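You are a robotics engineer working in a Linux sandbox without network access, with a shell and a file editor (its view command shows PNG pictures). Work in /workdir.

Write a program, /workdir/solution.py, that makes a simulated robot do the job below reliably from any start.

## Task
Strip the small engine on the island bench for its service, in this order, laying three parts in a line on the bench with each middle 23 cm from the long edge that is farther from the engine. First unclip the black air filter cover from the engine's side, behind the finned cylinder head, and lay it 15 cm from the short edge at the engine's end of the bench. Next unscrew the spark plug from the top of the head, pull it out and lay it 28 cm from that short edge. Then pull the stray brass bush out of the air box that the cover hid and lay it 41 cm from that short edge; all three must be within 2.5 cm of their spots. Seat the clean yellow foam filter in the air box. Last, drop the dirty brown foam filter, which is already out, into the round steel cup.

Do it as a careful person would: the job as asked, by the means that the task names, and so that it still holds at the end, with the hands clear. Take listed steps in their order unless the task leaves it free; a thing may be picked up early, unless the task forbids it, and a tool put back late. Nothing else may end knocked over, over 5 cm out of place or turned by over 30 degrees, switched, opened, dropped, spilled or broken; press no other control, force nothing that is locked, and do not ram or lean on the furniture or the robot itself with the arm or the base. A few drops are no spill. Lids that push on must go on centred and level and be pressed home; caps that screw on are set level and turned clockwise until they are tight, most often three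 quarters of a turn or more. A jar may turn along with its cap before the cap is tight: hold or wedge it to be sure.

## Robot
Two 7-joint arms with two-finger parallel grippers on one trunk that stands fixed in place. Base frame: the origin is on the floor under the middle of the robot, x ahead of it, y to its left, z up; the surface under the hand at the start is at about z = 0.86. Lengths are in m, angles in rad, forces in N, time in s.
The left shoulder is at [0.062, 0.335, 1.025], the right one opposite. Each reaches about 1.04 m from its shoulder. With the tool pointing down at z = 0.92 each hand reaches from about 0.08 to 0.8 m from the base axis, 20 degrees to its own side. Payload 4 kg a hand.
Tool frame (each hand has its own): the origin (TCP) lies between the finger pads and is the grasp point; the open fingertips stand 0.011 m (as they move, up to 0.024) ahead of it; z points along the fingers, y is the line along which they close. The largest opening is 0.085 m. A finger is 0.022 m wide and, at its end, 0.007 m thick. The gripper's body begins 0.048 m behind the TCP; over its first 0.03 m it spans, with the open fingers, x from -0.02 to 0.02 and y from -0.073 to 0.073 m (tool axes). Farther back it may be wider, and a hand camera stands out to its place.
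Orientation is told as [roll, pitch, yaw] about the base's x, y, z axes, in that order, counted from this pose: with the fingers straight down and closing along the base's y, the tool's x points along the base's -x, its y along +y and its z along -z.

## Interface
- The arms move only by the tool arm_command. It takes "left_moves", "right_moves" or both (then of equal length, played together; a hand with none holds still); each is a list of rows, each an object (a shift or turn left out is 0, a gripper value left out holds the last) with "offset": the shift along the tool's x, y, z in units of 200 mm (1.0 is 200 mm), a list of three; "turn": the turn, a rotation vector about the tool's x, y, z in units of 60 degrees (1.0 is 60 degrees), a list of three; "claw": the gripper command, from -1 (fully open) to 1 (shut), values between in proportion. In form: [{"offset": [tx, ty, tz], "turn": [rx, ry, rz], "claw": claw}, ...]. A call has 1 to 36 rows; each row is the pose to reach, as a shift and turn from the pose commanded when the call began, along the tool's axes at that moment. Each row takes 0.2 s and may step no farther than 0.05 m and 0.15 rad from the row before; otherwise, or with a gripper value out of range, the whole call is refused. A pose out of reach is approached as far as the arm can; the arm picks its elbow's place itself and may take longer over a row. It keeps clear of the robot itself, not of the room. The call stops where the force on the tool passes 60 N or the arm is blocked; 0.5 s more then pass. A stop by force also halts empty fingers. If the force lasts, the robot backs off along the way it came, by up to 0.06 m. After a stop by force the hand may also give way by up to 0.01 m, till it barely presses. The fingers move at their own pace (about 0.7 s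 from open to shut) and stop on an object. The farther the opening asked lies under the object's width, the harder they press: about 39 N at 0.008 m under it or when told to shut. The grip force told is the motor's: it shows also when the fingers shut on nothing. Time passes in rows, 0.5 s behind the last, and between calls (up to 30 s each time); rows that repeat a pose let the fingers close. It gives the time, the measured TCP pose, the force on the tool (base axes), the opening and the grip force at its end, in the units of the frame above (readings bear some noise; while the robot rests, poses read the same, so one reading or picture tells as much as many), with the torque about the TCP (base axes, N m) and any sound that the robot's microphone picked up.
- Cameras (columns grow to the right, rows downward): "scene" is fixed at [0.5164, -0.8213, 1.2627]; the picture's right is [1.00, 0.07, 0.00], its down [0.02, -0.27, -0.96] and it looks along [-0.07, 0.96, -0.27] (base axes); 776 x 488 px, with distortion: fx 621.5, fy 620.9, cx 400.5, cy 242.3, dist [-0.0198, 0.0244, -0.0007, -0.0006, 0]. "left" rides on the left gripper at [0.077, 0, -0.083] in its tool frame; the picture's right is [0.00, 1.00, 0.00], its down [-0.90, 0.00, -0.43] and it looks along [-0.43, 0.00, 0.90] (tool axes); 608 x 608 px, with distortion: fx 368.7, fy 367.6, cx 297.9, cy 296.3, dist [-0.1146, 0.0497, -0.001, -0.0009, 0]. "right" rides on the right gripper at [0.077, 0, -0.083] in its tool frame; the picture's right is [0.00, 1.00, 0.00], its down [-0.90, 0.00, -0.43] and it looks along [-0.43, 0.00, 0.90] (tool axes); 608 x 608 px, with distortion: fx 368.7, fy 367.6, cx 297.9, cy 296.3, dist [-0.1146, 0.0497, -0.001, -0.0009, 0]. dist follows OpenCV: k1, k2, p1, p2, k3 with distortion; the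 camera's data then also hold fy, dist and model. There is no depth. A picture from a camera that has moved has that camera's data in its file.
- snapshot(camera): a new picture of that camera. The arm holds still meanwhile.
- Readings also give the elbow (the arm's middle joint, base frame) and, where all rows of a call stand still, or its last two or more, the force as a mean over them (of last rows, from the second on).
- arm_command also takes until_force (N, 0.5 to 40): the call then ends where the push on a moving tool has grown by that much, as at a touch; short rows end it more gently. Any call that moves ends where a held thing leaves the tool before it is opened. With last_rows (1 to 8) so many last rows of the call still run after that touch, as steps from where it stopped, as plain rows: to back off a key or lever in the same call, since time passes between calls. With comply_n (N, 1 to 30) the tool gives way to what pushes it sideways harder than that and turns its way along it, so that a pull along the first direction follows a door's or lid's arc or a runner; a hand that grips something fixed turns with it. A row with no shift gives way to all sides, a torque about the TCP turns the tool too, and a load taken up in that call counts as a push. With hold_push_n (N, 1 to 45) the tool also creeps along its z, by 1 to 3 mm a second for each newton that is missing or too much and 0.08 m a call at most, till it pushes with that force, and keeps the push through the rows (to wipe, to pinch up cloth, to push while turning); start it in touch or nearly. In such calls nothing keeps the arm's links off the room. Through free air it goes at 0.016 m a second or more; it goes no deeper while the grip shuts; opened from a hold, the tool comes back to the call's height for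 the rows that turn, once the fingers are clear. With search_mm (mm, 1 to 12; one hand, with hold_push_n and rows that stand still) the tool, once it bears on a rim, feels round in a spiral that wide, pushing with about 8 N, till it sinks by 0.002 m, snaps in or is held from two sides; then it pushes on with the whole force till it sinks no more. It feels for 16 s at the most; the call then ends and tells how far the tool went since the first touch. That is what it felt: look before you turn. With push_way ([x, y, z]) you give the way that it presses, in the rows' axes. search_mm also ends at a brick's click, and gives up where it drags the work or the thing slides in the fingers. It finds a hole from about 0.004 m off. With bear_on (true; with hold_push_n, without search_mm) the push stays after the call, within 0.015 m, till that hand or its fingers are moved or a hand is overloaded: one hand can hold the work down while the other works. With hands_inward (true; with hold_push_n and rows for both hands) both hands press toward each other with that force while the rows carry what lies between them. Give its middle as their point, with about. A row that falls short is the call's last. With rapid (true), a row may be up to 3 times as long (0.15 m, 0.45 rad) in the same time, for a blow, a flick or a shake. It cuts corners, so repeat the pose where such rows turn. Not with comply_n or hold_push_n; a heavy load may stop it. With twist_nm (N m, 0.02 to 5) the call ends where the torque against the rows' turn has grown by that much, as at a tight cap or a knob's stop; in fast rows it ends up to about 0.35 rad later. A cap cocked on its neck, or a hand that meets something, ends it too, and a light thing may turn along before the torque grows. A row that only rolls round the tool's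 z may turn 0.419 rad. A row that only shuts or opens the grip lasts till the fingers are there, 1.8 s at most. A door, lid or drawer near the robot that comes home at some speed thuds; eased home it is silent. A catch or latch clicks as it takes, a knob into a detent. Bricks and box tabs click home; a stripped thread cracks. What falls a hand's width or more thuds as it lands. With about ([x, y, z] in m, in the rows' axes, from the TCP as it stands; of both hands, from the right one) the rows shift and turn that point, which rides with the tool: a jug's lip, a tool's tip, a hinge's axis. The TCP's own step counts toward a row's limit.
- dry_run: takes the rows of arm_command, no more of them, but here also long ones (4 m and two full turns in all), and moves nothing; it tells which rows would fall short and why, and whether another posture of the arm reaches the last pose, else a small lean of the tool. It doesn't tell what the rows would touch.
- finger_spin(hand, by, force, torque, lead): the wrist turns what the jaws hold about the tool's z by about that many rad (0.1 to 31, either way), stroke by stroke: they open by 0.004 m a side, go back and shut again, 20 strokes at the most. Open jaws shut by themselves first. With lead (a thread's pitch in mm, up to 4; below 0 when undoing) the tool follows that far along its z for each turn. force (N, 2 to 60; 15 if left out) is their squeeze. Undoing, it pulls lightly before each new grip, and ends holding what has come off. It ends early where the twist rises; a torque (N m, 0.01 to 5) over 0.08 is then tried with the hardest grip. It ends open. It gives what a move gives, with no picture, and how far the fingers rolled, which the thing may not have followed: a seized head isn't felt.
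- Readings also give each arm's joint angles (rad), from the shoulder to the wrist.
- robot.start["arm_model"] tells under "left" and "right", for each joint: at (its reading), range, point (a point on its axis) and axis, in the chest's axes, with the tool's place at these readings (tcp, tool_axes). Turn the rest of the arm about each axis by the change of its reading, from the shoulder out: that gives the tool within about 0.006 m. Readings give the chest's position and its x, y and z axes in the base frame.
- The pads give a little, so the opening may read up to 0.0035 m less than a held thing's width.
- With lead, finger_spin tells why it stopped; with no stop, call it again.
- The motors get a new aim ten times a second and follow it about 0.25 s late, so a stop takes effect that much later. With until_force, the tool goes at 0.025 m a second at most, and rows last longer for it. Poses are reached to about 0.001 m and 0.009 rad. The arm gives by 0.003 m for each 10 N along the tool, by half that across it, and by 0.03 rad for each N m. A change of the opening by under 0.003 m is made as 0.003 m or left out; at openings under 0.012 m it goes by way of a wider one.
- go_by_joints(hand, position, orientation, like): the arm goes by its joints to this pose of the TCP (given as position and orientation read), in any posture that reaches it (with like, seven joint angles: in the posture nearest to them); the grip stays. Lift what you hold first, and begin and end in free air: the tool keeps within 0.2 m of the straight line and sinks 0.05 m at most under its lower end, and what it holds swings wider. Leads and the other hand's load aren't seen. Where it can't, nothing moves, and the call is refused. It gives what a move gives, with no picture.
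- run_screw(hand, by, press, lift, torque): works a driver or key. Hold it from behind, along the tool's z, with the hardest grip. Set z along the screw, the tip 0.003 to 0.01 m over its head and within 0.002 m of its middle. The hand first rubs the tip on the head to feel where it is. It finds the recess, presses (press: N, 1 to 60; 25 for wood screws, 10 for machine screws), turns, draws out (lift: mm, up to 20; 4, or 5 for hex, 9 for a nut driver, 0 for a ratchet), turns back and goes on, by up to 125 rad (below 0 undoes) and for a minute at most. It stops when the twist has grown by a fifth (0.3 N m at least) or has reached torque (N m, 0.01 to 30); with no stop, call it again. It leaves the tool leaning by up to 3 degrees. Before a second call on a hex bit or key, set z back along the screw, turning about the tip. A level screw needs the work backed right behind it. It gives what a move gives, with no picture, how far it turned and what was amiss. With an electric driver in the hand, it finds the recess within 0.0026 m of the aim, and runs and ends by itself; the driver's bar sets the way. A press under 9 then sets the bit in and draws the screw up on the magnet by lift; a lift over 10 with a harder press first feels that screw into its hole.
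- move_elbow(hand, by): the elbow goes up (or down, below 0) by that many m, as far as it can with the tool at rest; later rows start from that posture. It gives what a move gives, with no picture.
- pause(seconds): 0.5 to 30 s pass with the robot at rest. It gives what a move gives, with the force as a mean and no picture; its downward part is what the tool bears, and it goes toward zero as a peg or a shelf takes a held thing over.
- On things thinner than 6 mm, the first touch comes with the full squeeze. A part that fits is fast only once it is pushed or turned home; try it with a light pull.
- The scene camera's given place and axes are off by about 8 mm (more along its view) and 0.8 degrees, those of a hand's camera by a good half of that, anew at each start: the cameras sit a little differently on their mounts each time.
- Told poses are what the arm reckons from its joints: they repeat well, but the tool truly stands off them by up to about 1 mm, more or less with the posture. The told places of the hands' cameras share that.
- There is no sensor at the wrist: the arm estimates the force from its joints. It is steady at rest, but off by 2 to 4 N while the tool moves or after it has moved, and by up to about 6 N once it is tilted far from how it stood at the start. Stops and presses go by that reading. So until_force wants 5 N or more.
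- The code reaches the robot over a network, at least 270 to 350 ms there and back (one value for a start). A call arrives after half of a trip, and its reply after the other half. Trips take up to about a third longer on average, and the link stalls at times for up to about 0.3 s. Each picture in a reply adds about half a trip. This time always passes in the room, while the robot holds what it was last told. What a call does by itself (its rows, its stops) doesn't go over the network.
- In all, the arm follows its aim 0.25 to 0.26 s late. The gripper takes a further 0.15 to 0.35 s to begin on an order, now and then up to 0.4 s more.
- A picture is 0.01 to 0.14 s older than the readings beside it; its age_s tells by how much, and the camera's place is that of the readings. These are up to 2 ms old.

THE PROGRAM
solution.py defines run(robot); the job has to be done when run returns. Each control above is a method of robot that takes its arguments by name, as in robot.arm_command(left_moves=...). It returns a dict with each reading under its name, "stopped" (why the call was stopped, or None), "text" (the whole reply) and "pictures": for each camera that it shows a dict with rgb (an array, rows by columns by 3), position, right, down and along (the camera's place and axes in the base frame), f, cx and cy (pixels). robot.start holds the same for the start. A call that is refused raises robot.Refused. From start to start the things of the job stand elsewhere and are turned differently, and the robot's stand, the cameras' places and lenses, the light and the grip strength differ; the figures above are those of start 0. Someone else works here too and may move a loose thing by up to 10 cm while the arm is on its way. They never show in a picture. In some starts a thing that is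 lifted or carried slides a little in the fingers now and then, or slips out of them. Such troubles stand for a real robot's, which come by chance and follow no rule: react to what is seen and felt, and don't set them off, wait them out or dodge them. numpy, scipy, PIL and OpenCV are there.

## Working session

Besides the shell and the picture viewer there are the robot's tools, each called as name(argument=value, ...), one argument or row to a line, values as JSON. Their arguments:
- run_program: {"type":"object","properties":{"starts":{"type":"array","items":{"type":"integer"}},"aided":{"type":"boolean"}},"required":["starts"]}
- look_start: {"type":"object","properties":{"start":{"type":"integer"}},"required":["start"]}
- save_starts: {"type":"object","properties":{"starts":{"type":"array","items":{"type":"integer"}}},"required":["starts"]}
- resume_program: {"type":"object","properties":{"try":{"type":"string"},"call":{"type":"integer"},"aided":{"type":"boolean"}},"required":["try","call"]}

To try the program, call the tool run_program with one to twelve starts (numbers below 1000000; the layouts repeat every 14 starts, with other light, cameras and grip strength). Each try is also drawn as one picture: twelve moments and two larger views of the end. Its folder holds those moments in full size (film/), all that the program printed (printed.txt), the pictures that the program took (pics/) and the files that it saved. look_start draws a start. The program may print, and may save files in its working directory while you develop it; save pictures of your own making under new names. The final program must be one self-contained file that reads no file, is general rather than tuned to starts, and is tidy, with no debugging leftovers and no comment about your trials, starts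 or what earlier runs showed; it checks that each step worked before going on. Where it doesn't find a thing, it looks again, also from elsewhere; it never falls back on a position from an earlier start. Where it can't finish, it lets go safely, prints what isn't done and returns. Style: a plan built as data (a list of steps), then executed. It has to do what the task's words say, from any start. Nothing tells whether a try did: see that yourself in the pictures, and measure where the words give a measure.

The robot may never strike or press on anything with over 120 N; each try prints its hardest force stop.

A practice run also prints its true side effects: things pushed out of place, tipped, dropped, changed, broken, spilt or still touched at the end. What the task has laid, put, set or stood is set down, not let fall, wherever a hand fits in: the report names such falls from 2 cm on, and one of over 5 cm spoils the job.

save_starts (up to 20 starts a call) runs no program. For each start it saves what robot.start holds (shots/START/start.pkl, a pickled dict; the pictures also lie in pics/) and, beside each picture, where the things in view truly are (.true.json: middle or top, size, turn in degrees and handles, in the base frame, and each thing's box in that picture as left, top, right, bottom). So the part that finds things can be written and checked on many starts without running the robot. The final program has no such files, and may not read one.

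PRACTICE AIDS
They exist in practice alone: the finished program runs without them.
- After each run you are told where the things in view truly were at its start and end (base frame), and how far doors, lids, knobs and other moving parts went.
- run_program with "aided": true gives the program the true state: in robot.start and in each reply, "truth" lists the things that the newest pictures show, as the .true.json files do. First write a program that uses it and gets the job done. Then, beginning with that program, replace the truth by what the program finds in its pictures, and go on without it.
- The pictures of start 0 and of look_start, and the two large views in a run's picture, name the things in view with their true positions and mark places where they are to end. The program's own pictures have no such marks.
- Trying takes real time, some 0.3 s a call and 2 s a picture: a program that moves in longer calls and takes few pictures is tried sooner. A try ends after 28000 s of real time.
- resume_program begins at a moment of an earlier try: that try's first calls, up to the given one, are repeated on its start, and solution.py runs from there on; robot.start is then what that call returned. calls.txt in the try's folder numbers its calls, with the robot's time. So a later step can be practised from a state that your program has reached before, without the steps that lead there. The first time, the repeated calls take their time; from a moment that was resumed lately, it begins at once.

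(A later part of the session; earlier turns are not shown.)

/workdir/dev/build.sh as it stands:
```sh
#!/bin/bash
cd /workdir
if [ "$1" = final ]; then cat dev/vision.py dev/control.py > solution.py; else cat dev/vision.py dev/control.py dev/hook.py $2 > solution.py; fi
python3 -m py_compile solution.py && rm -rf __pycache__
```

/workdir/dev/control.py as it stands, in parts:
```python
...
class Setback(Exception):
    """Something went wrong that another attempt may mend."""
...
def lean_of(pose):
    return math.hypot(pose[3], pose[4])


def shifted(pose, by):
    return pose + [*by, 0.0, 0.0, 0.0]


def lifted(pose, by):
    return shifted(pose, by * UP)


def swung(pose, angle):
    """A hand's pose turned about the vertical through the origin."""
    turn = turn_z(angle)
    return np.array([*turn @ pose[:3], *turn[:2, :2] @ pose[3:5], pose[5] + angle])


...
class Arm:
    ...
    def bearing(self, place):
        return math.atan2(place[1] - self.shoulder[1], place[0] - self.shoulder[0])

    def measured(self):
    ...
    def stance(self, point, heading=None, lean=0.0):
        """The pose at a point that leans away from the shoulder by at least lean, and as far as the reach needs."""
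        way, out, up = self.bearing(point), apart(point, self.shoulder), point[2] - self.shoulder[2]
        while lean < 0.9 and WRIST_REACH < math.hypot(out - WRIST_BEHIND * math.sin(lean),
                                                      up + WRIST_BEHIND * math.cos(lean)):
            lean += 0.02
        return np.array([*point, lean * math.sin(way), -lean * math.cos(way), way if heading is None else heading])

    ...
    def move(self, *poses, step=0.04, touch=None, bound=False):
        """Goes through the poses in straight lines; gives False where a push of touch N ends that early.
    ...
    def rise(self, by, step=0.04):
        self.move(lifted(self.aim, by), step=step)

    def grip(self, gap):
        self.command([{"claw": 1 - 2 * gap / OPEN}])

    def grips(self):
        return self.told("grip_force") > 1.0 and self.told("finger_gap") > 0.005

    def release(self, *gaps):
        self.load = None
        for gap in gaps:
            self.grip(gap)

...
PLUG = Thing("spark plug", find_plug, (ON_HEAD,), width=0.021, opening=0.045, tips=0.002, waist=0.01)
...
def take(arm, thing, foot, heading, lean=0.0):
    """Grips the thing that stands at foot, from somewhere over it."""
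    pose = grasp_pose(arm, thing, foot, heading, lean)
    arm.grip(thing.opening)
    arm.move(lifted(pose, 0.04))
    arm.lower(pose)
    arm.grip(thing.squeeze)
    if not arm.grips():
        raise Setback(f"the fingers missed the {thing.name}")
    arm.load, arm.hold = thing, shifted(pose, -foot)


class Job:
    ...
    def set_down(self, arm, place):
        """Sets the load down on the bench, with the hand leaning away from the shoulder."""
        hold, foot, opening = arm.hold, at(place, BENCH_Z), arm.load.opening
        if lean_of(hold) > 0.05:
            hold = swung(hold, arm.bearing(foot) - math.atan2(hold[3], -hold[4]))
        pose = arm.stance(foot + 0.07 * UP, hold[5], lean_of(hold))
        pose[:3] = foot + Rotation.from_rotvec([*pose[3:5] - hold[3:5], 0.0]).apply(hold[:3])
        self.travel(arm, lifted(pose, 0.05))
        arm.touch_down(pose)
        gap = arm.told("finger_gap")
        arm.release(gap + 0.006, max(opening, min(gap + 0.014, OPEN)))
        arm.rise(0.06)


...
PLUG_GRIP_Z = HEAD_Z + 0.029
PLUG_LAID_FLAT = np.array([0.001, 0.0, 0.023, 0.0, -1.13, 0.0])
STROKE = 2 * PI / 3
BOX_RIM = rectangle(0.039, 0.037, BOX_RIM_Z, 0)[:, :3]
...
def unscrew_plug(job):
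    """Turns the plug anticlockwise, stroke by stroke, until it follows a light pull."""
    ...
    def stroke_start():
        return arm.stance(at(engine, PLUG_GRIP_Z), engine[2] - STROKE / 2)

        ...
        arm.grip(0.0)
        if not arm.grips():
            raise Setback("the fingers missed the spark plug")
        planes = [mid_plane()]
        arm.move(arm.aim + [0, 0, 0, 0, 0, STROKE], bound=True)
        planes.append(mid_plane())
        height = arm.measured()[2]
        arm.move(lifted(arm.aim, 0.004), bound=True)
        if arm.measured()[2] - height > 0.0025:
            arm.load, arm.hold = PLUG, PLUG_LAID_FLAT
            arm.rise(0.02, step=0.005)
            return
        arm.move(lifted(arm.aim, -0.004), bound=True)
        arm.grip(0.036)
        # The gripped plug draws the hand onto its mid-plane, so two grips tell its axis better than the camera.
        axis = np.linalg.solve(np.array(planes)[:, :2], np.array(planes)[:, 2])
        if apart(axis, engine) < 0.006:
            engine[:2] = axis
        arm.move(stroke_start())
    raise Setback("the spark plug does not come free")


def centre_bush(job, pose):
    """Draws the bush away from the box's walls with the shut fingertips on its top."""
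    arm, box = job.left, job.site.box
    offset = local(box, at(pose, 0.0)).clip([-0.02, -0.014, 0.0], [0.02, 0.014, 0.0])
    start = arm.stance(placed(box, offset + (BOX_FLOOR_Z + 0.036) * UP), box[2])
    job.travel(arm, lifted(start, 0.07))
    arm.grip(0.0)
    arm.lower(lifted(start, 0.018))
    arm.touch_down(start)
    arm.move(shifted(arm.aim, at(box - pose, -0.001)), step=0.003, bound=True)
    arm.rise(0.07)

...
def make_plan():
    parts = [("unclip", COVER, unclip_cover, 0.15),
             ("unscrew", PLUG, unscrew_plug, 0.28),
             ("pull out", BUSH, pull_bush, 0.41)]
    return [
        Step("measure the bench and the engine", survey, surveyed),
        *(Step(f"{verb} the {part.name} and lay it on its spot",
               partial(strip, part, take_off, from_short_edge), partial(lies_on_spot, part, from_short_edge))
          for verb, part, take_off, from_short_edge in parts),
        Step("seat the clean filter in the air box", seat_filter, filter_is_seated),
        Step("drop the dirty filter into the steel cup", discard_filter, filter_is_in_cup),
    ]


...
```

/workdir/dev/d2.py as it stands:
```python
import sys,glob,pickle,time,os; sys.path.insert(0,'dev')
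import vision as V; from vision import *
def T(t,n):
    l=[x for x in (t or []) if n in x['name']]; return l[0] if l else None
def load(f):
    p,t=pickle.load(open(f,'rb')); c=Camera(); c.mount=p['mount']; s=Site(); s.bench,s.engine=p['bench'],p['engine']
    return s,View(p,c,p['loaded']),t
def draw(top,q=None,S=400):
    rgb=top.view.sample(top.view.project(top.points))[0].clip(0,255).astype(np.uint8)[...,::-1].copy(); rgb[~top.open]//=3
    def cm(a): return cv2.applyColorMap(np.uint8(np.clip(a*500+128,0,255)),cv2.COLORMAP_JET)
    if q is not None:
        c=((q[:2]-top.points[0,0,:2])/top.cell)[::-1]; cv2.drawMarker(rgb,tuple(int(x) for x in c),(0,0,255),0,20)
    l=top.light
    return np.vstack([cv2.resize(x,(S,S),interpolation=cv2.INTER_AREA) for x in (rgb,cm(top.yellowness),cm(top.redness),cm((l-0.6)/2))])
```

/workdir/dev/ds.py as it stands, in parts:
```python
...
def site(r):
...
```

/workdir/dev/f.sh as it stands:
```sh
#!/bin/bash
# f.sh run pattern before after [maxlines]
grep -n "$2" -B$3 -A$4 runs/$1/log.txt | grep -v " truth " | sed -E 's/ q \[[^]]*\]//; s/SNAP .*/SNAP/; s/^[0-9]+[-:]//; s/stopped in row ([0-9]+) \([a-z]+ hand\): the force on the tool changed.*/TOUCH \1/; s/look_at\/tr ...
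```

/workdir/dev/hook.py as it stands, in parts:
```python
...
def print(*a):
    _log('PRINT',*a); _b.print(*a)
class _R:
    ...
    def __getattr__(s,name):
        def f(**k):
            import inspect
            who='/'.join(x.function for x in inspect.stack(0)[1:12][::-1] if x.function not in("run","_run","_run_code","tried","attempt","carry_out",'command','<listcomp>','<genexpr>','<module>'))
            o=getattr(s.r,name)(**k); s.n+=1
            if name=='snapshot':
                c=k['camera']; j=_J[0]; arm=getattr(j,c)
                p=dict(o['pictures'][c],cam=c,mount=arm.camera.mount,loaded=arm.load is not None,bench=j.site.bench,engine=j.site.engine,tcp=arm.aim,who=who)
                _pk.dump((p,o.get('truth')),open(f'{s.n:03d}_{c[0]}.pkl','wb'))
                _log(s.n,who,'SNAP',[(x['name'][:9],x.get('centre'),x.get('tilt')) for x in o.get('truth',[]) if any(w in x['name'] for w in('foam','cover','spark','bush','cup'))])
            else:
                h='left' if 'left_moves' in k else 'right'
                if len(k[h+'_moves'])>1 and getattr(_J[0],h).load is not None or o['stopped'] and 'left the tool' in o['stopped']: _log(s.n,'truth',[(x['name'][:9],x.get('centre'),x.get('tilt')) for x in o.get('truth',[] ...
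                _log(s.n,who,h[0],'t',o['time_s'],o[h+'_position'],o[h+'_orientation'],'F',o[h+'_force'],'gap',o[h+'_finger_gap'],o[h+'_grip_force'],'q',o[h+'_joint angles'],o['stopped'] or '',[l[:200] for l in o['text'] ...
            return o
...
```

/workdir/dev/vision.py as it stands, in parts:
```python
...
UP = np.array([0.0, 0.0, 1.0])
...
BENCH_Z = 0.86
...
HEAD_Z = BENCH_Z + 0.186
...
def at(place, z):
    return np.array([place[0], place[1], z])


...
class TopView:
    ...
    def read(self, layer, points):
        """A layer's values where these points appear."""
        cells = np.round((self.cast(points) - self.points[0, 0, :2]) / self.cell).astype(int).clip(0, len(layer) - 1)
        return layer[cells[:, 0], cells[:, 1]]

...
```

```bash
cd /workdir && awk '($1+0>=58 && $1+0<=84)' runs/011_start122/log.txt | grep -v SNAP | sed -E "s/\('air filte[^)]*\), //; s/, \('new foam.*//" | cut -c1-330 | head -40; echo; dev/f.sh 011_start121 "PRINT pull" 4 4 24 220
```

```text
58 strip/unscrew_plug/move l t 127.5 [0.4203, 0.3195, 1.0751] [0.0, 0.0, 2.087] F [-0.4, -0.3, 0.4] gap 0.0365 0.0 q [-0.049, 0.126, -0.087, 1.63, 0.01, 1.388, 1.016]  
59 strip/unscrew_plug/grip l t 129.1 [0.4203, 0.3199, 1.0751] [0.002, 0.0, 2.089] F [-0.3, -0.1, 0.4] gap 0.0205 39.1 q [-0.051, 0.126, -0.086, 1.63, 0.01, 1.388, 1.016]  
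60 strip/unscrew_plug/move l t 133.0 [0.4203, 0.3196, 1.0755] [0.002, 0.0, -2.094] F [-0.3, -0.3, 2.5] gap 0.0205 39.7 q [0.096, 0.119, 0.082, 1.635, -0.01, 1.386, -1.059]  
61 strip/unscrew_plug/move l t 134.0 [0.4203, 0.3196, 1.0755] [0.0, -0.002, -2.096] F [0.6, -0.6, -6.8] gap 0.0205 40.2 q [0.096, 0.12, 0.082, 1.635, -0.01, 1.388, -1.058]  
62 strip/unscrew_plug/move l t 135.1 [0.4203, 0.3196, 1.0755] [0.002, 0.0, -2.096] F [-1.0, -0.6, 0.5] gap 0.0205 40.0 q [0.096, 0.119, 0.082, 1.635, -0.01, 1.386, -1.058]  
63 strip/unscrew_plug/grip l t 136.5 [0.4206, 0.3196, 1.0748] [0.002, 0.0, -2.096] F [-0.2, -0.4, 0.5] gap 0.0365 0.0 q [0.096, 0.12, 0.082, 1.635, -0.012, 1.384, -1.058]  
64 strip/unscrew_plug/move l t 140.4 [0.4208, 0.3201, 1.0748] [0.0, 0.004, 2.094] F [-0.4, -0.6, 0.6] gap 0.0365 0.1 q [-0.054, 0.126, -0.087, 1.632, 0.009, 1.384, 1.012]  
65 strip/unscrew_plug/grip l t 142.1 [0.4204, 0.3197, 1.0749] [0.002, 0.004, 2.094] F [-1.8, -1.3, 0.6] gap 0.0205 39.8 q [-0.054, 0.126, -0.087, 1.632, 0.007, 1.384, 1.014]  
66 strip/unscrew_plug/move l t 145.9 [0.4205, 0.3201, 1.0751] [0.002, 0.0, -2.094] F [1.2, 0.0, -0.2] gap 0.0205 40.4 q [0.093, 0.12, 0.079, 1.635, -0.01, 1.386, -1.059]  
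67 strip/unscrew_plug/move l t 147.0 [0.42, 0.3201, 1.0787] [0.002, 0.0, -2.096] F [1.5, 0.2, -1.3] gap 0.0205 39.8 q [0.093, 0.117, 0.079, 1.628, -0.01, 1.396, -1.058]  
68 truth [('sooty spa', [0.42, 0.32, 1.093], 0)
68 strip/unscrew_plug/rise/move l t 148.7 [0.4205, 0.3203, 1.0991] [0.002, 0.0, -2.096] F [1.2, -0.4, -1.8] gap 0.0205 39.8 q [0.093, 0.112, 0.08, 1.569, -0.01, 1.459, -1.058]  
69 truth [('sooty spa', [0.465, 0.067, 0.982], 44)
69 strip/set_down/travel/move l t 154.1 [0.4624, 0.069, 0.9863] [0.48, 0.621, 3.138] F [0.0, -1.3, -0.1] gap 0.0205 40.0 q [-0.302, 0.234, -0.871, 2.243, -1.089, -0.009, 0.768]  
70 truth [('sooty spa', [0.48, -0.04, 0.872], 93)
70 strip/set_down/travel/move l t 156.5 [0.4777, -0.0181, 0.9652] [0.256, 1.009, 2.71] F [0.5, -0.4, 0.6] gap 0.0 29.5 q [-0.136, 0.71, -1.14, 2.339, -0.595, -0.831, 0.777] stopped in row 7 (left hand): the held thing left the tool; the commanded pose is now the measured one 
71 strip/fetch/locate/look_at/travel/move l t 160.3 [0.4165, 0.0323, 1.0572] [0.0, 0.148, 2.449] F [-0.6, -0.9, 1.5] gap 0.0 29.0 q [-0.087, 0.581, -1.332, 1.491, -2.499, -1.382, 2.587]  
72 strip/fetch/locate/look_at/look/grip l t 162.4 [0.4169, 0.0323, 1.057] [-0.002, 0.148, 2.449] F [-0.6, -1.0, 1.3] gap 0.0851 0.1 q [-0.086, 0.581, -1.33, 1.491, -2.498, -1.382, 2.585]  
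74 strip/fetch/travel/move l t 166.3 [0.4808, -0.0344, 0.9756] [-0.014, 0.015, 1.749] F [0.1, -0.3, -0.5] gap 0.0851 0.0 q [0.206, 1.223, -1.808, 1.18, -1.803, -1.897, 3.068] stopped in row 10 (left hand): the arm was blocked (upper arm on something outside); the commanded pose is now the measured one ['left hand out of reach, a
75 strip/fetch/locate/look_at/travel/move l t 168.8 [0.4279, 0.0121, 1.0573] [0.002, 0.152, 2.428] F [0.3, -0.9, 0.6] gap 0.0851 0.1 q [-0.009, 0.937, -1.782, 1.424, -2.075, -1.724, 2.313]  ['the left upper arm leant on something, up to 8 N', 'stops so far: 1']
77 strip/fetch/travel/move l t 172.0 [0.483, -0.0339, 0.9782] [-0.021, 0.009, 1.754] F [-0.4, -0.2, 0.4] gap 0.0851 0.1 q [0.215, 1.225, -1.817, 1.166, -1.787, -1.916, 3.07] stopped in row 8 (left hand): the arm was blocked (upper arm on something outside); the commanded pose is now the measured one ['left hand out of reach, app
78 strip/fetch/locate/look_at/travel/move l t 174.6 [0.4278, 0.0128, 1.0571] [0.003, 0.147, 2.431] F [0.7, -0.1, 0.4] gap 0.0851 0.1 q [-0.005, 0.944, -1.787, 1.421, -2.072, -1.733, 2.307]  ['the left upper arm leant on something, up to 10 N', 'stops so far: 2']
80 strip/fetch/travel/move l t 177.9 [0.4822, -0.0341, 0.976] [-0.014, 0.007, 1.763] F [-0.4, -0.4, -0.4] gap 0.0851 0.1 q [0.213, 1.223, -1.808, 1.168, -1.796, -1.909, 3.061] stopped in row 8 (left hand): the arm was blocked (upper arm on something outside); the commanded pose is now the measured one ['left hand out of reach, a
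81 strip/fetch/locate/look_at/travel/move l t 180.4 [0.4263, 0.0127, 1.0568] [0.0, 0.156, 2.429] F [1.6, 0.2, -0.5] gap 0.0851 0.1 q [-0.01, 0.937, -1.787, 1.435, -2.072, -1.723, 2.302]  ['the left upper arm leant on something, up to 11 N', 'stops so far: 3']
83 strip/fetch/travel/move l t 184.1 [0.4861, -0.0324, 0.9906] [-0.047, 0.017, 1.756] F [2.4, -0.8, -3.8] gap 0.0851 0.1 q [0.222, 1.23, -1.874, 1.168, -1.735, -1.957, 3.061] stopped in row 8 (left hand): the arm was blocked (upper arm on something outside); the commanded pose is now the measured one ['left hand out of reach, ap
84 withdraw/park/travel/move l t 189.3 [0.3491, 0.4529, 1.2212] [0.011, 0.007, -2.77] F [0.0, -0.9, -1.1] gap 0.0851 0.1 q [-1.391, 0.567, -1.962, 1.25, -2.552, -2.037, 2.436]  ['the left upper arm leant on something, up to 52 N', 'hardest press of base, trunk or arm so far: 146 N', 'stops so far: 4']

87 strip/set_down/travel/move l [0.6558, 0.0023, 0.9381] [-0.035, 0.246, 2.499] F [1.3, 2.1, 0.3] gap 0.0255 34.0  
88 strip/set_down/touch_down/move l [0.6541, 0.0036, 0.9062] [-0.037, 0.246, 2.5] F [0.4, 1.2, -1.2] gap 0.0 27.6 stopped in row 1 (left hand): the held thing left the tool; the commanded pose is now the measured one 
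PRINT pull out the brass bush and lay it on its spot: the brass bush slipped out of the fingers
89 back_off/move l [0.6545, 0.004, 0.9297] [-0.037, 0.248, 2.5] F [-0.8, 2.2, -0.9] gap 0.0 27.5 stopped in row 1 (left hand): the held thing left the tool; the commanded pose is now the measured one 
PRINT pull out the brass bush and lay it on its spot: the left arm did not arrive: stopped in row 1 (left hand): the held thing left the tool; the commanded pose is now the measured one
90 back_off/move l [0.6549, 0.0029, 0.9647] [-0.037, 0.246, 2.5] F [0.0, 1.5, 0.0] gap 0.0 27.1  
91 strip/fetch/locate/move l [0.5677, 0.0506, 1.049] [0.002, 0.251, 2.637] F [0.5, -0.3, -0.6] gap 0.0 27.4  
92 strip/fetch/locate/look_at/look/grip l [0.5679, 0.0506, 1.0485] [0.002, 0.25, 2.637] F [0.8, -0.2, -0.7] gap 0.0851 0.2  
93 strip/fetch/locate/look_at/look SNAP
```

View /workdir/runs/011_start122/film.png

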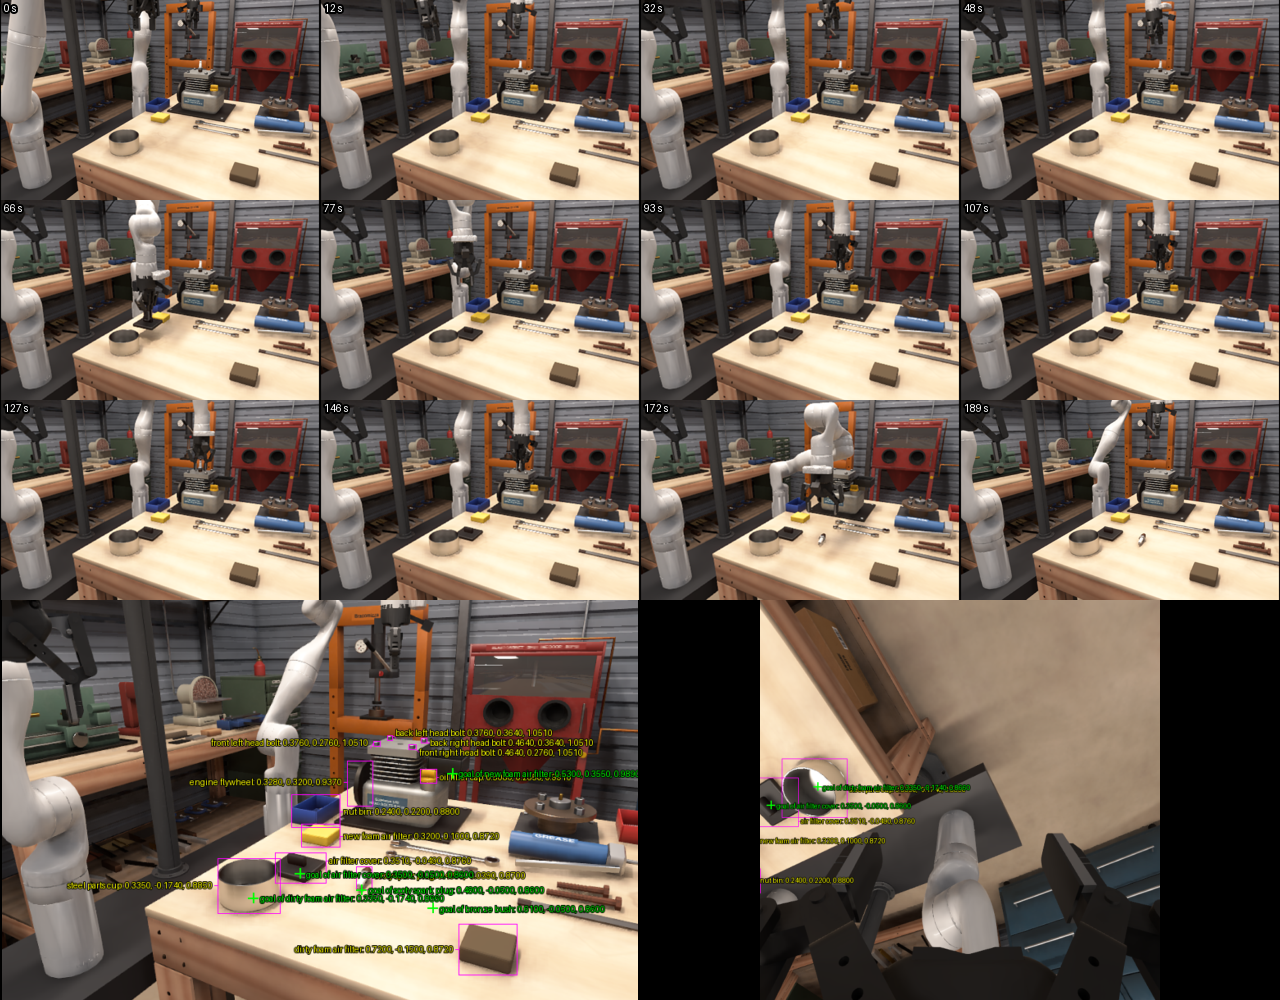

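```bash
cd /workdir && cat > dev/q.py <<'E'
import re,sys,glob,numpy as np
def rows(f):
    for l in open(f):
        m=re.match(r'(\d+) (\S+) ([lr]) t ([\d.]+) (\[.*?\]) (\[.*?\]) F .* q (\[.*?\])',l)
        if m: yield int(m[1]),m[2],m[3],np.array(eval(m[5])),np.array(eval(m[6])),np.array(eval(m[7]))
if __name__=='__main__':
  for f in sorted(sum([glob.glob(p+'/log.txt') for p in sys.argv[1].split(',')],[])):
    R=list(rows(f)); out=f[5:17]
    for h in 'lr':
        Q=np.array([r[5] for r in R if r[2]==h]); out+=f'  {h} |q2|,|q3|,|q5| max {np.abs(Q[:,[1,2,4]]).max(0).round(2)} q6 min {Q[:,5].min():.2f} n<0.3 {(Q[:,5]<0.3).sum()}'
    print(out, 'LEANT' if 'leant on' in open(f).read() else '')
E
python3 dev/q.py 'runs/008_*,runs/009*,runs/010*,runs/011*'; grep -n "set_down" runs/011_start120/log.txt | sed -n 7,13p | sed -E 's/F \[.*q \[/q [/' ; grep -A3 "set_down/rise" runs/011_start120/log.txt | sed -n 6,9p | grep -v SNAP| sed -E 's/F \[.*q \[/q [/'; python3 - <<'E'
import pickle,glob
s=pickle.load(open(sorted(glob.glob('shots/*/start.pkl'))[0],'rb')); m=s['arm_model']['left']
for k,v in m.items(): print(k,v)
E
```

```text
008_start100  l |q2|,|q3|,|q5| max [1.22 2.1  2.88] q6 min 0.19 n<0.3 1  r |q2|,|q3|,|q5| max [1.01 0.65 0.28] q6 min 0.54 n<0.3 0 
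008_start101  l |q2|,|q3|,|q5| max [1.12 2.08 2.7 ] q6 min -1.95 n<0.3 47  r |q2|,|q3|,|q5| max [1.01 0.53 0.19] q6 min 0.87 n<0.3 0 
008_start102  l |q2|,|q3|,|q5| max [1.12 2.52 2.89] q6 min 0.18 n<0.3 1  r |q2|,|q3|,|q5| max [1.02 0.72 0.35] q6 min 0.87 n<0.3 0 
008_start103  l |q2|,|q3|,|q5| max [1.06 0.89 0.66] q6 min -0.98 n<0.3 7  r |q2|,|q3|,|q5| max [1.   0.54 0.22] q6 min 0.53 n<0.3 0 
008_start104  l |q2|,|q3|,|q5| max [0.88 1.03 0.5 ] q6 min -1.08 n<0.3 10  r |q2|,|q3|,|q5| max [1.02 0.68 0.32] q6 min 1.12 n<0.3 0 
008_start105  l |q2|,|q3|,|q5| max [1.1  2.52 2.89] q6 min 0.24 n<0.3 1  r |q2|,|q3|,|q5| max [1.01 0.66 0.28] q6 min 1.01 n<0.3 0 
008_start106  l |q2|,|q3|,|q5| max [0.92 1.22 1.42] q6 min -1.11 n<0.3 11  r |q2|,|q3|,|q5| max [0.41 0.65 0.18] q6 min 1.49 n<0.3 0 
008_start107  l |q2|,|q3|,|q5| max [0.99 0.91 0.85] q6 min -1.22 n<0.3 7  r |q2|,|q3|,|q5| max [1.01 0.63 0.31] q6 min 0.83 n<0.3 0 
008_start108  l |q2|,|q3|,|q5| max [1.13 2.44 2.9 ] q6 min 0.24 n<0.3 1  r |q2|,|q3|,|q5| max [1.   0.58 0.19] q6 min 0.81 n<0.3 0 
008_start109  l |q2|,|q3|,|q5| max [0.94 0.76 0.74] q6 min -1.10 n<0.3 7  r |q2|,|q3|,|q5| max [1.01 0.56 0.21] q6 min 0.60 n<0.3 0 
009_start110  l |q2|,|q3|,|q5| max [0.78 1.03 0.54] q6 min -0.77 n<0.3 4  r |q2|,|q3|,|q5| max [1.   0.53 0.21] q6 min 0.95 n<0.3 0 
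009_start111  l |q2|,|q3|,|q5| max [1.09 2.26 2.73] q6 min -1.98 n<0.3 61  r |q2|,|q3|,|q5| max [1.02 0.73 0.42] q6 min 1.15 n<0.3 0 
009_start112  l |q2|,|q3|,|q5| max [0.98 0.53 0.21] q6 min 0.29 n<0.3 1  r |q2|,|q3|,|q5| max [1.   0.52 0.28] q6 min 0.84 n<0.3 0 
009_start113  l |q2|,|q3|,|q5| max [0.84 0.68 0.26] q6 min 0.80 n<0.3 0  r |q2|,|q3|,|q5| max [1.04 0.96 0.74] q6 min 0.78 n<0.3 0 
009_start114  l |q2|,|q3|,|q5| max [0.78 1.36 1.16] q6 min 0.30 n<0.3 1  r |q2|,|q3|,|q5| max [1.02 0.52 0.21] q6 min 0.64 n<0.3 0 
009_start115  l |q2|,|q3|,|q5| max [0.86 1.09 0.83] q6 min -0.46 n<0.3 3  r |q2|,|q3|,|q5| max [1.   0.52 0.2 ] q6 min 0.87 n<0.3 0 
010_start116  l |q2|,|q3|,|q5| max [0.81 0.89 0.33] q6 min 0.40 n<0.3 0  r |q2|,|q3|,|q5| max [1.02 0.69 0.3 ] q6 min 0.88 n<0.3 0 
010_start117  l |q2|,|q3|,|q5| max [0.9  1.48 0.8 ] q6 min -0.97 n<0.3 11  r |q2|,|q3|,|q5| max [1.01 0.62 0.28] q6 min 0.70 n<0.3 0 
010_start118  l |q2|,|q3|,|q5| max [0.97 0.88 0.98] q6 min -1.11 n<0.3 8  r |q2|,|q3|,|q5| max [1.   0.52 0.21] q6 min 1.18 n<0.3 0 
010_start119  l |q2|,|q3|,|q5| max [1.07 2.72 2.66] q6 min 0.50 n<0.3 0  r |q2|,|q3|,|q5| max [1.02 0.74 0.37] q6 min 0.85 n<0.3 0 
011_start120  l |q2|,|q3|,|q5| max [1.04 0.96 1.1 ] q6 min -1.14 n<0.3 7  r |q2|,|q3|,|q5| max [1.01 0.66 0.28] q6 min 0.89 n<0.3 0 
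011_start121  l |q2|,|q3|,|q5| max [0.98 0.87 0.68] q6 min -1.18 n<0.3 7  r |q2|,|q3|,|q5| max [1.   0.6  0.28] q6 min 0.83 n<0.3 0 
011_start122  l |q2|,|q3|,|q5| max [1.23 1.96 2.55] q6 min -2.04 n<0.3 12  r |q2|,|q3|,|q5| max [0.33 0.62 0.12] q6 min 1.46 n<0.3 0 LEANT
011_start123  l |q2|,|q3|,|q5| max [1.04 0.97 1.25] q6 min -1.15 n<0.3 7  r |q2|,|q3|,|q5| max [0.99 0.61 0.24] q6 min 0.60 n<0.3 0 
011_start124  l |q2|,|q3|,|q5| max [0.96 0.84 1.02] q6 min -1.09 n<0.3 7  r |q2|,|q3|,|q5| max [0.99 0.5  0.19] q6 min 0.92 n<0.3 0 
011_start125  l |q2|,|q3|,|q5| max [1.11 2.44 2.91] q6 min 0.15 n<0.3 1  r |q2|,|q3|,|q5| max [1.01 0.58 0.23] q6 min 1.04 n<0.3 0 
37:34 strip/set_down/rise/move l t 75.5 [0.3487, -0.0997, 0.9586] [0.002, 0.001, 3.14] q [1.1, 0.562, 0.204, 1.382, -0.117, 1.206, -0.883]  
74:69 strip/set_down/travel/move l t 155.0 [0.4609, 0.0184, 0.9865] [0.494, 0.609, 3.091] q [0.07, 0.241, -0.571, 2.173, -1.101, 0.033, 0.723]  
76:70 strip/set_down/travel/move l t 158.2 [0.4792, -0.1014, 0.933] [0.0, 1.133, 2.332] q [0.134, 0.892, -0.96, 2.253, -0.37, -1.018, 0.831]  
77:71 strip/set_down/touch_down/move l t 159.3 [0.4791, -0.1006, 0.9008] [0.002, 1.134, 2.334] q [0.166, 0.983, -0.908, 2.262, -0.295, -1.1, 0.81]  
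79:72 strip/set_down/touch_down/move l t 161.4 [0.48, -0.1008, 0.8821] [0.002, 1.134, 2.334] q [0.176, 1.038, -0.885, 2.26, -0.255, -1.141, 0.81] stopped in row 6 (left hand): the force on the tool changed by as much as was asked; the commanded pose now lies on the row's line, as far along as the tool got 
80:73 strip/set_down/release/grip l t 163.1 [0.4792, -0.101, 0.8822] [-0.007, 1.126, 2.327] q [0.182, 1.03, -0.885, 2.258, -0.269, -1.133, 0.813]  
81:74 strip/set_down/release/grip l t 164.5 [0.4792, -0.101, 0.8822] [-0.007, 1.126, 2.327] q [0.182, 1.03, -0.885, 2.258, -0.269, -1.133, 0.813]  
75 strip/set_down/rise/move l t 165.8 [0.4793, -0.1015, 0.9422] [-0.009, 1.126, 2.325] q [0.134, 0.85, -0.96, 2.244, -0.401, -0.976, 0.829]  
76 lies_on_spot/locate/look_at/travel/move l t 171.0 [0.4258, -0.0445, 1.0578] [0.005, 0.147, 2.341] q [0.812, 0.408, 0.033, 1.314, -0.021, 1.274, 0.023]  
77 lies_on_spot/locate/look_at/look/grip l t 172.7 [0.4261, -0.0445, 1.0574] [0.005, 0.147, 2.341] q [0.812, 0.408, 0.033, 1.312, -0.021, 1.274, 0.023]  
at [0.47717, 0.07662, -0.05899, 1.10357, 0.00489, 1.96158, 2.60647]
range [[-3.05433, 3.05433], [-2.19911, 2.19911], [-3.05433, 3.05433], [0.03491, 2.53073], [-3.05433, 3.05433], [-2.04204, 2.04204], [-3.05433, 3.05433]]
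point [[0.06, 0.33, -0.1284], [0.0625, 0.3348, 0.0], [0.0797, 0.333, 0.2098], [0.0907, 0.3202, 0.4196], [0.2534, 0.2166, 0.499], [0.3376, 0.1665, 0.5393], [0.3375, 0.1664, 0.3718]]
axis [[0.0, 0.0, -1.0], [0.4593, 0.8883, 0.0], [0.068, -0.0351, 0.9971], [0.5107, 0.8597, -0.0045], [0.7958, -0.4708, 0.3808], [0.5091, 0.8607, 0.0], [-0.0001, 0.0001, -1.0]]
slides [False, False, False, False, False, False, False]
tcp [0.3375, 0.1664, 0.2298]
tool_axes [[-1.0, -0.001, 0.0001], [-0.001, 1.0, 0.0001], [-0.0001, 0.0001, -1.0]]
```

```bash
cd /workdir && python3 - <<'E'
p='dev/control.py'; s=open(p).read()
def rep(a,b):
    global s
    assert s.count(a)==1,(s.count(a),a); s=s.replace(a,b)
rep('''        """Sets the load down on the bench, with the hand leaning away from the shoulder."""
        hold, foot, opening = arm.hold, at(place, BENCH_Z), arm.load.opening
        if lean_of(hold) > 0.05:
            hold = swung(hold, arm.bearing(foot) - math.atan2(hold[3], -hold[4]))
        pose = arm.stance(foot + 0.07 * UP, hold[5], lean_of(hold))
''','''        """Sets the load down on the bench; a steep lean goes half sideways, so that the wrist does not flip over."""
        hold, foot, opening = arm.hold, at(place, BENCH_Z), arm.load.opening
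        if lean_of(hold) > 0.05:
            way = arm.bearing(foot) - (1.0 if lean_of(hold) > 0.4 else 0.0)
            hold = swung(hold, way - math.atan2(hold[3], -hold[4]))
        pose = max(shifted(hold, foot), arm.stance(foot + 0.07 * UP, hold[5]), key=lean_of)
''')
rep('''PLUG_LAID_FLAT = np.array([0.001, 0.0, 0.023, 0.0, -1.13, 0.0])
''','''PLUG_AT_A_SLANT = np.array([0.0085, 0.0, HEAD_Z + 0.031, 0.0, 0.7, 0.0])
PLUG_LAID_FLAT = np.array([-0.005, 0.0, 0.025, 0.0, -0.62, 0.0])
''')
rep('''        if arm.measured()[2] - height > 0.0025:
            arm.load, arm.hold = PLUG, PLUG_LAID_FLAT
            arm.rise(0.02, step=0.005)
            return
        arm.move(lifted(arm.aim, -0.004), bound=True)
''','''        free = arm.measured()[2] - height > 0.0025
        arm.move(lifted(arm.aim, -0.004), bound=True)
''')
rep('''        arm.move(stroke_start())
    raise Setback("the spark plug does not come free")
''','''        arm.move(stroke_start())
        if free:
            return
    raise Setback("the spark plug does not come free")


def remove_plug(job):
    """Takes the unscrewed plug out at a slant, so that a mild lean the other way lays it flat."""
    arm, engine = job.left, job.site.engine
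    unscrew_plug(job)
    pose = shifted(swung(PLUG_AT_A_SLANT, engine[2] - STROKE), at(engine, 0.0))
    arm.move(arm.stance(at(engine, PLUG_GRIP_Z), pose[5]), pose)
    arm.seize(PLUG, PLUG_LAID_FLAT)
    arm.rise(0.024, step=0.005)
''')
rep('("unscrew", PLUG, unscrew_plug, 0.28)','("unscrew", PLUG, remove_plug, 0.28)')
rep('''    arm.grip(thing.squeeze)
    if not arm.grips():
        raise Setback(f"the fingers missed the {thing.name}")
    arm.load, arm.hold = thing, shifted(pose, -foot)
''','''    arm.seize(thing, shifted(pose, -foot))
''')
rep('''    def release(self, *gaps):''','''    def seize(self, thing, hold):
        self.grip(thing.squeeze)
        if not self.grips():
            raise Setback(f"the fingers missed the {thing.name}")
        self.load, self.hold = thing, hold

    def release(self, *gaps):''')
open(p,'w').write(s)
p='dev/hook.py'; s=open(p).read()
rep("'q',o[h+'_joint angles'],","'q',o[h+'_joint angles'],'E',o[h+'_elbow'],")
open(p,'w').write(s)
E
sed -i 's/s\/ q \\\[\[^\]\]\*\\\]\/\//s\/ q \\[[^]]*\\]( E \\[[^]]*\\])?\/\//' dev/f.sh dev/lg.sh; cat dev/lg.sh; dev/build.sh; grep -h "fetch/look SNAP\|discard_filter/look SNAP" runs/011_start120/log.txt | cut -c1-50
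```

```text
#!/bin/bash
# lg.sh run from to
awk -v a=$2 -v b=$3 '($1+0>=a && $1+0<=b) || $1=="PRINT"' runs/$1/log.txt | sed -E 's/ q \[[^]]*\]( E \[[^]]*\])?//; s/stopped in row ([0-9]+) \([a-z]+ hand\): the force on the tool changed.*/TOUCH \1/' | cut -c1-${4:-210}
99 seat_filter/fetch/look SNAP [('air filte', [0.3
104 seat_filter/fetch/look SNAP [('air filte', [0.
127 discard_filter/fetch/look SNAP [('air filte', 
132 discard_filter/fetch/look SNAP [('air filte', 
136 _run_module_as_main/discard_filter/look SNAP [
138 _run_module_as_main/discard_filter/look SNAP [
```

run_program(
  starts=[122,126],
  aided=true,
)

```text
start 122: the program ran to its end; ended at 314 s after 159 calls; force stops 0; side effects: none; picture: runs/012_start122/film.png
truly, at the start (base frame, m): air filter cover middle [0.53, 0.355, 1.036], turned 0.0 degrees; island bench top top [1.0, 0.12, 0.86], turned 0.0 degrees; sooty spark plug middle [0.42, 0.32, 1.067], turned 0.0 degrees; new foam air filter middle [0.32, 0.1, 0.872]; engine air box top [0.53, 0.355, 0.989], turned 0.0 degrees; dirty foam air filter middle [0.72, -0.15, 0.872]; steel parts cup middle [0.335, -0.174, 0.885], turned -125.0 degrees; back left head bolt middle [0.376, 0.364, 1.051], turned to 240.0 degrees (shut 0.0, open 240.0); back right head bolt middle [0.464, 0.364, 1.051], turned to 240.0 degrees (shut 0.0, open 240.0); front left head bolt middle [0.376, 0.276, 1.051], turned to 150.0 degrees (shut 0.0, open 240.0); front right head bolt middle [0.464, 0.276, 1.051], turned to 150.0 degrees (shut 0.0, open 240.0); engine flywheel middle [0.328, 0.32, 0.937], turned to 0.0 degrees (shut 0.0, open 360.0)
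truly, at the end (base frame, m): air filter cover middle [0.351, -0.048, 0.876], turned 0.0 degrees; sooty spark plug middle [0.477, -0.045, 0.87], turned 171.0 degrees; bronze bush middle [0.611, -0.048, 0.866], turned 143.0 degrees; new foam air filter middle [0.527, 0.356, 1.001]; engine air box top [0.53, 0.355, 0.989], turned 0.0 degrees; dirty foam air filter middle [0.335, -0.174, 0.875]; steel parts cup middle [0.335, -0.174, 0.885], turned -125.0 degrees; back left head bolt middle [0.376, 0.364, 1.051], turned to 240.0 degrees (shut 0.0, open 240.0); back right head bolt middle [0.464, 0.364, 1.051], turned to 240.0 degrees (shut 0.0, open 240.0); front left head bolt middle [0.376, 0.276, 1.051], turned to 150.0 degrees (shut 0.0, open 240.0); front right head bolt middle [0.464, 0.276, 1.051], turned to 150.0 degrees (shut 0.0, open 240.0); engine flywheel middle [0.328, 0.32, 0.937], turned to 0.0 degrees (shut 0.0, open 360.0); oil filler cap middle [0.508, 0.265, 0.991], turned 0.0 degrees; nut bin middle [0.24, 0.22, 0.88], turned 180.0 degrees
truly, parts that move: back left head bolt turns from 0 (shut) to 240 (open) degrees: 240 at the start, 240 to 240 on the way, 240 at the end; back right head bolt turns from 0 (shut) to 240 (open) degrees: 240 at the start, 240 to 240 on the way, 240 at the end; front left head bolt turns from 0 (shut) to 240 (open) degrees: 150 at the start, 150 to 150 on the way, 150 at the end; front right head bolt turns from 0 (shut) to 240 (open) degrees: 150 at the start, 150 to 150 on the way, 150 at the end; engine flywheel turns from 0 (shut) to 360 (open) degrees: 0 at the start, 0 to 0 on the way, 0 at the end; front left wheel nut turns from 0 (shut) to 240 (open) degrees: 150 at the start, 150 to 150 on the way, 150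 at the end; back left wheel nut turns from 0 (shut) to 240 (open) degrees: 240 at the start, 240 to 240 on the way, 240 at the end; front right wheel nut turns from 0 (shut) to 240 (open) degrees: 240 at the start, 240 to 240 on the way, 240 at the end
The job is done.

start 126: the program ran to its end; ended at 340 s after 164 calls; force stops 0; side effects: none; picture: runs/012_start126/film.png
truly, at the start (base frame, m): air filter cover middle [0.58, 0.305, 1.036], turned 0.0 degrees; sooty spark plug middle [0.47, 0.27, 1.067], turned 0.0 degrees; new foam air filter middle [0.37, 0.05, 0.872]; engine air box top [0.58, 0.305, 0.989], turned 0.0 degrees; dirty foam air filter middle [0.77, -0.2, 0.872]; steel parts cup middle [0.659, -0.194, 0.885], turned -143.0 degrees; back left head bolt middle [0.426, 0.314, 1.051], turned to 240.0 degrees (shut 0.0, open 240.0); front left head bolt middle [0.426, 0.226, 1.051], turned to 150.0 degrees (shut 0.0, open 240.0); back right head bolt middle [0.514, 0.314, 1.051], turned to 240.0 degrees (shut 0.0, open 240.0); front right head bolt middle [0.514, 0.226, 1.051], turned to 150.0 degrees (shut 0.0, open 240.0)
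truly, at the end (base frame, m): air filter cover middle [0.401, -0.098, 0.876], turned 0.0 degrees; sooty spark plug middle [0.527, -0.094, 0.87], turned 171.0 degrees; bronze bush middle [0.662, -0.097, 0.866], turned 148.0 degrees; new foam air filter middle [0.578, 0.305, 1.001]; engine air box top [0.58, 0.305, 0.989], turned 0.0 degrees; dirty foam air filter middle [0.659, -0.194, 0.875]; steel parts cup middle [0.659, -0.194, 0.885], turned -143.0 degrees; back left head bolt middle [0.426, 0.314, 1.051], turned to 240.0 degrees (shut 0.0, open 240.0); back right head bolt middle [0.514, 0.314, 1.051], turned to 240.0 degrees (shut 0.0, open 240.0); front left head bolt middle [0.426, 0.226, 1.051], turned to 150.0 degrees (shut 0.0, open 240.0); front right head bolt middle [0.514, 0.226, 1.051], turned to 150.0 degrees (shut 0.0, open 240.0); engine flywheel middle [0.378, 0.27, 0.937], turned to 0.0 degrees (shut 0.0, open 360.0); oil filler cap middle [0.558, 0.215, 0.991], turned 0.0 degrees; nut bin middle [0.29, 0.17, 0.88], turned 180.0 degrees
truly, parts that move: back left head bolt turns from 0 (shut) to 240 (open) degrees: 240 at the start, 240 to 240 on the way, 240 at the end; front left head bolt turns from 0 (shut) to 240 (open) degrees: 150 at the start, 150 to 150 on the way, 150 at the end; back right head bolt turns from 0 (shut) to 240 (open) degrees: 240 at the start, 240 to 240 on the way, 240 at the end; front right head bolt turns from 0 (shut) to 240 (open) degrees: 150 at the start, 150 to 150 on the way, 150 at the end; engine flywheel turns from 0 (shut) to 360 (open) degrees: 0 at the start, 0 to 0 on the way, 0 at the end; front left wheel nut turns from 0 (shut) to 240 (open) degrees: 150 at the start, 150 to 150 on the way, 150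 at the end; back left wheel nut turns from 0 (shut) to 240 (open) degrees: 240 at the start, 240 to 240 on the way, 240 at the end; front right wheel nut turns from 0 (shut) to 240 (open) degrees: 240 at the start, 240 to 240 on the way, 240 at the end
The job is done.
```

```bash
cd /workdir && python3 dev/q.py 'runs/012*'; awk '($1+0>=67 && $1+0<=84)' runs/012_start122/log.txt | grep -v SNAP | sed -E "s/\('air filte[^)]*\), //; s/, \('new foam.*//; s/stopped in row.*/TOUCH/; s/strip\///" | cut -c1-250; python3 - <<'E'
import sys; sys.path.insert(0,'dev')
from d2 import *
ims=[]
for r in ('011_start120','011_start121','011_start123','011_start124','011_start125'):
    row=[]
    for f in sorted(glob.glob(f'runs/{r}/*.pkl')):
        p,t=pickle.load(open(f,'rb'))
        if p['loaded'] and (p['who'].endswith('fetch/look') and 'strip' not in p['who'] or p['who'].endswith('discard_filter/look')): row.append(cv2.resize(np.array(p['rgb'])[...,::-1],(300,300),interpolation=cv2.INTER_AREA))
    ims.append(np.vstack(row))
cv2.imwrite('z.png',np.hstack(ims))
E
```

```text
012_start122  l |q2|,|q3|,|q5| max [0.8  0.88 0.75] q6 min 0.65 n<0.3 0  r |q2|,|q3|,|q5| max [1.02 0.64 0.25] q6 min 0.81 n<0.3 0 
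012_start126  l |q2|,|q3|,|q5| max [0.98 0.59 0.76] q6 min 0.78 n<0.3 0  r |q2|,|q3|,|q5| max [1.02 0.58 0.26] q6 min 1.02 n<0.3 0 
67 remove_plug/unscrew_plug/move l t 147.6 [0.4203, 0.3196, 1.0749] [0.005, 0.0, -2.096] F [1.4, -0.5, 0.9] gap 0.0205 39.8 q [0.087, 0.119, 0.073, 1.639, -0.012, 1.381, -1.058] E [0.1101, 0.331, 1.4428]  
68 remove_plug/unscrew_plug/grip l t 149.0 [0.42, 0.3196, 1.0748] [-0.004, 0.003, -2.094] F [1.6, 0.1, -0.1] gap 0.0365 0.2 q [0.091, 0.12, 0.072, 1.635, -0.003, 1.386, -1.066] E [0.1121, 0.331, 1.4419]  
69 remove_plug/unscrew_plug/move l t 152.9 [0.4199, 0.3196, 1.075] [0.0, 0.0, 2.095] F [1.0, -1.7, -0.9] gap 0.0365 0.0 q [-0.059, 0.124, -0.096, 1.632, 0.012, 1.386, 1.009] E [0.1111, 0.338, 1.4421]  
70 remove_plug/move l t 156.4 [0.4158, 0.3124, 1.077] [0.0, -0.7, 1.042] F [-0.6, 1.5, 0.0] gap 0.0365 0.0 q [0.258, 0.096, -0.41, 1.909, 0.754, 1.344, 1.176] E [0.0981, 0.3259, 1.4441]  
71 remove_plug/seize/grip l t 158.1 [0.416, 0.3126, 1.0769] [0.002, -0.7, 1.04] F [-0.5, 1.4, 0.1] gap 0.0208 40.0 q [0.257, 0.096, -0.41, 1.909, 0.752, 1.344, 1.178] E [0.0981, 0.3259, 1.4441]  
72 truth [('sooty spa', [0.42, 0.32, 1.093], 0)
72 remove_plug/rise/move l t 160.0 [0.4159, 0.3127, 1.1012] [0.003, -0.7, 1.04] F [-1.2, 0.9, -0.8] gap 0.0208 39.5 q [0.251, 0.072, -0.408, 1.852, 0.733, 1.396, 1.243] E [0.088, 0.3291, 1.4448]  
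73 truth [('sooty spa', [0.483, -0.05, 0.925], 76)
73 set_down/travel/move l t 164.8 [0.484, -0.0445, 0.9352] [-0.002, 0.621, 1.41] F [0.3, -2.0, 0.6] gap 0.0208 39.8 q [0.038, 0.693, -0.611, 1.58, -0.302, 0.768, 1.438] E [0.3259, 0.326, 1.351]  
74 set_down/touch_down/move l t 165.9 [0.4834, -0.0451, 0.9042] [-0.004, 0.621, 1.408] F [0.6, -0.7, -0.1] gap 0.0208 39.9 q [0.038, 0.742, -0.613, 1.616, -0.297, 0.691, 1.47] E [0.3421, 0.3252, 1.337]  
75 truth [('sooty spa', [0.482, -0.049, 0.876], 76)
75 set_down/touch_down/move l t 167.9 [0.4832, -0.0442, 0.8862] [-0.002, 0.62, 1.41] F [0.7, -0.9, 2.1] gap 0.0208 39.9 q [0.038, 0.773, -0.613, 1.634, -0.29, 0.653, 1.485] E [0.3512, 0.3248, 1.3291] TOUCH
76 set_down/release/grip l t 169.4 [0.483, -0.0443, 0.8862] [-0.002, 0.62, 1.408] F [0.5, -1.5, 1.6] gap 0.0262 0.6 q [0.038, 0.773, -0.613, 1.634, -0.29, 0.653, 1.485] E [0.3512, 0.3248, 1.3291]  
77 set_down/release/grip l t 171.0 [0.4831, -0.0443, 0.8862] [-0.002, 0.62, 1.408] F [0.6, -1.5, 1.6] gap 0.0454 0.1 q [0.038, 0.773, -0.613, 1.634, -0.29, 0.653, 1.485] E [0.3512, 0.3248, 1.3291]  
78 set_down/rise/move l t 172.2 [0.4831, -0.0439, 0.9463] [-0.003, 0.618, 1.409] F [1.8, -0.8, -0.3] gap 0.0454 0.0 q [0.033, 0.674, -0.62, 1.571, -0.293, 0.791, 1.417] E [0.3199, 0.3282, 1.3559]  
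79 lies_on_spot/locate/look_at/travel/move l t 175.7 [0.4257, 0.0077, 1.0574] [0.003, 0.152, 2.414] F [0.1, -0.1, 0.2] gap 0.0454 0.1 q [0.602, 0.328, -0.162, 1.442, 0.054, 1.225, -0.038] E [0.1741, 0.2582, 1.424]  
80 lies_on_spot/locate/look_at/look/grip l t 177.4 [0.4257, 0.0077, 1.0576] [0.004, 0.15, 2.412] F [0.1, -0.1, 0.3] gap 0.0851 0.1 q [0.602, 0.328, -0.162, 1.44, 0.056, 1.227, -0.037] E [0.174, 0.2581, 1.4229]  
82 pull_bush/find_in_box/look_at/travel/move l t 181.4 [0.4558, 0.3542, 1.1313] [-0.003, 0.145, 3.135] F [-0.6, -2.1, 0.9] gap 0.0851 0.1 q [0.096, 0.086, 0.187, 1.508, -0.028, 1.405, 0.099] E [0.0969, 0.3321, 1.444]  
84 pull_bush/move l t 183.3 [0.5276, 0.3544, 1.1078] [-0.014, 0.249, 3.14] F [0.2, -0.4, 0.2] gap 0.0851 0.2 q [0.091, 0.187, 0.183, 1.484, -0.044, 1.227, 0.094] E [0.1391, 0.328, 1.438]  
```

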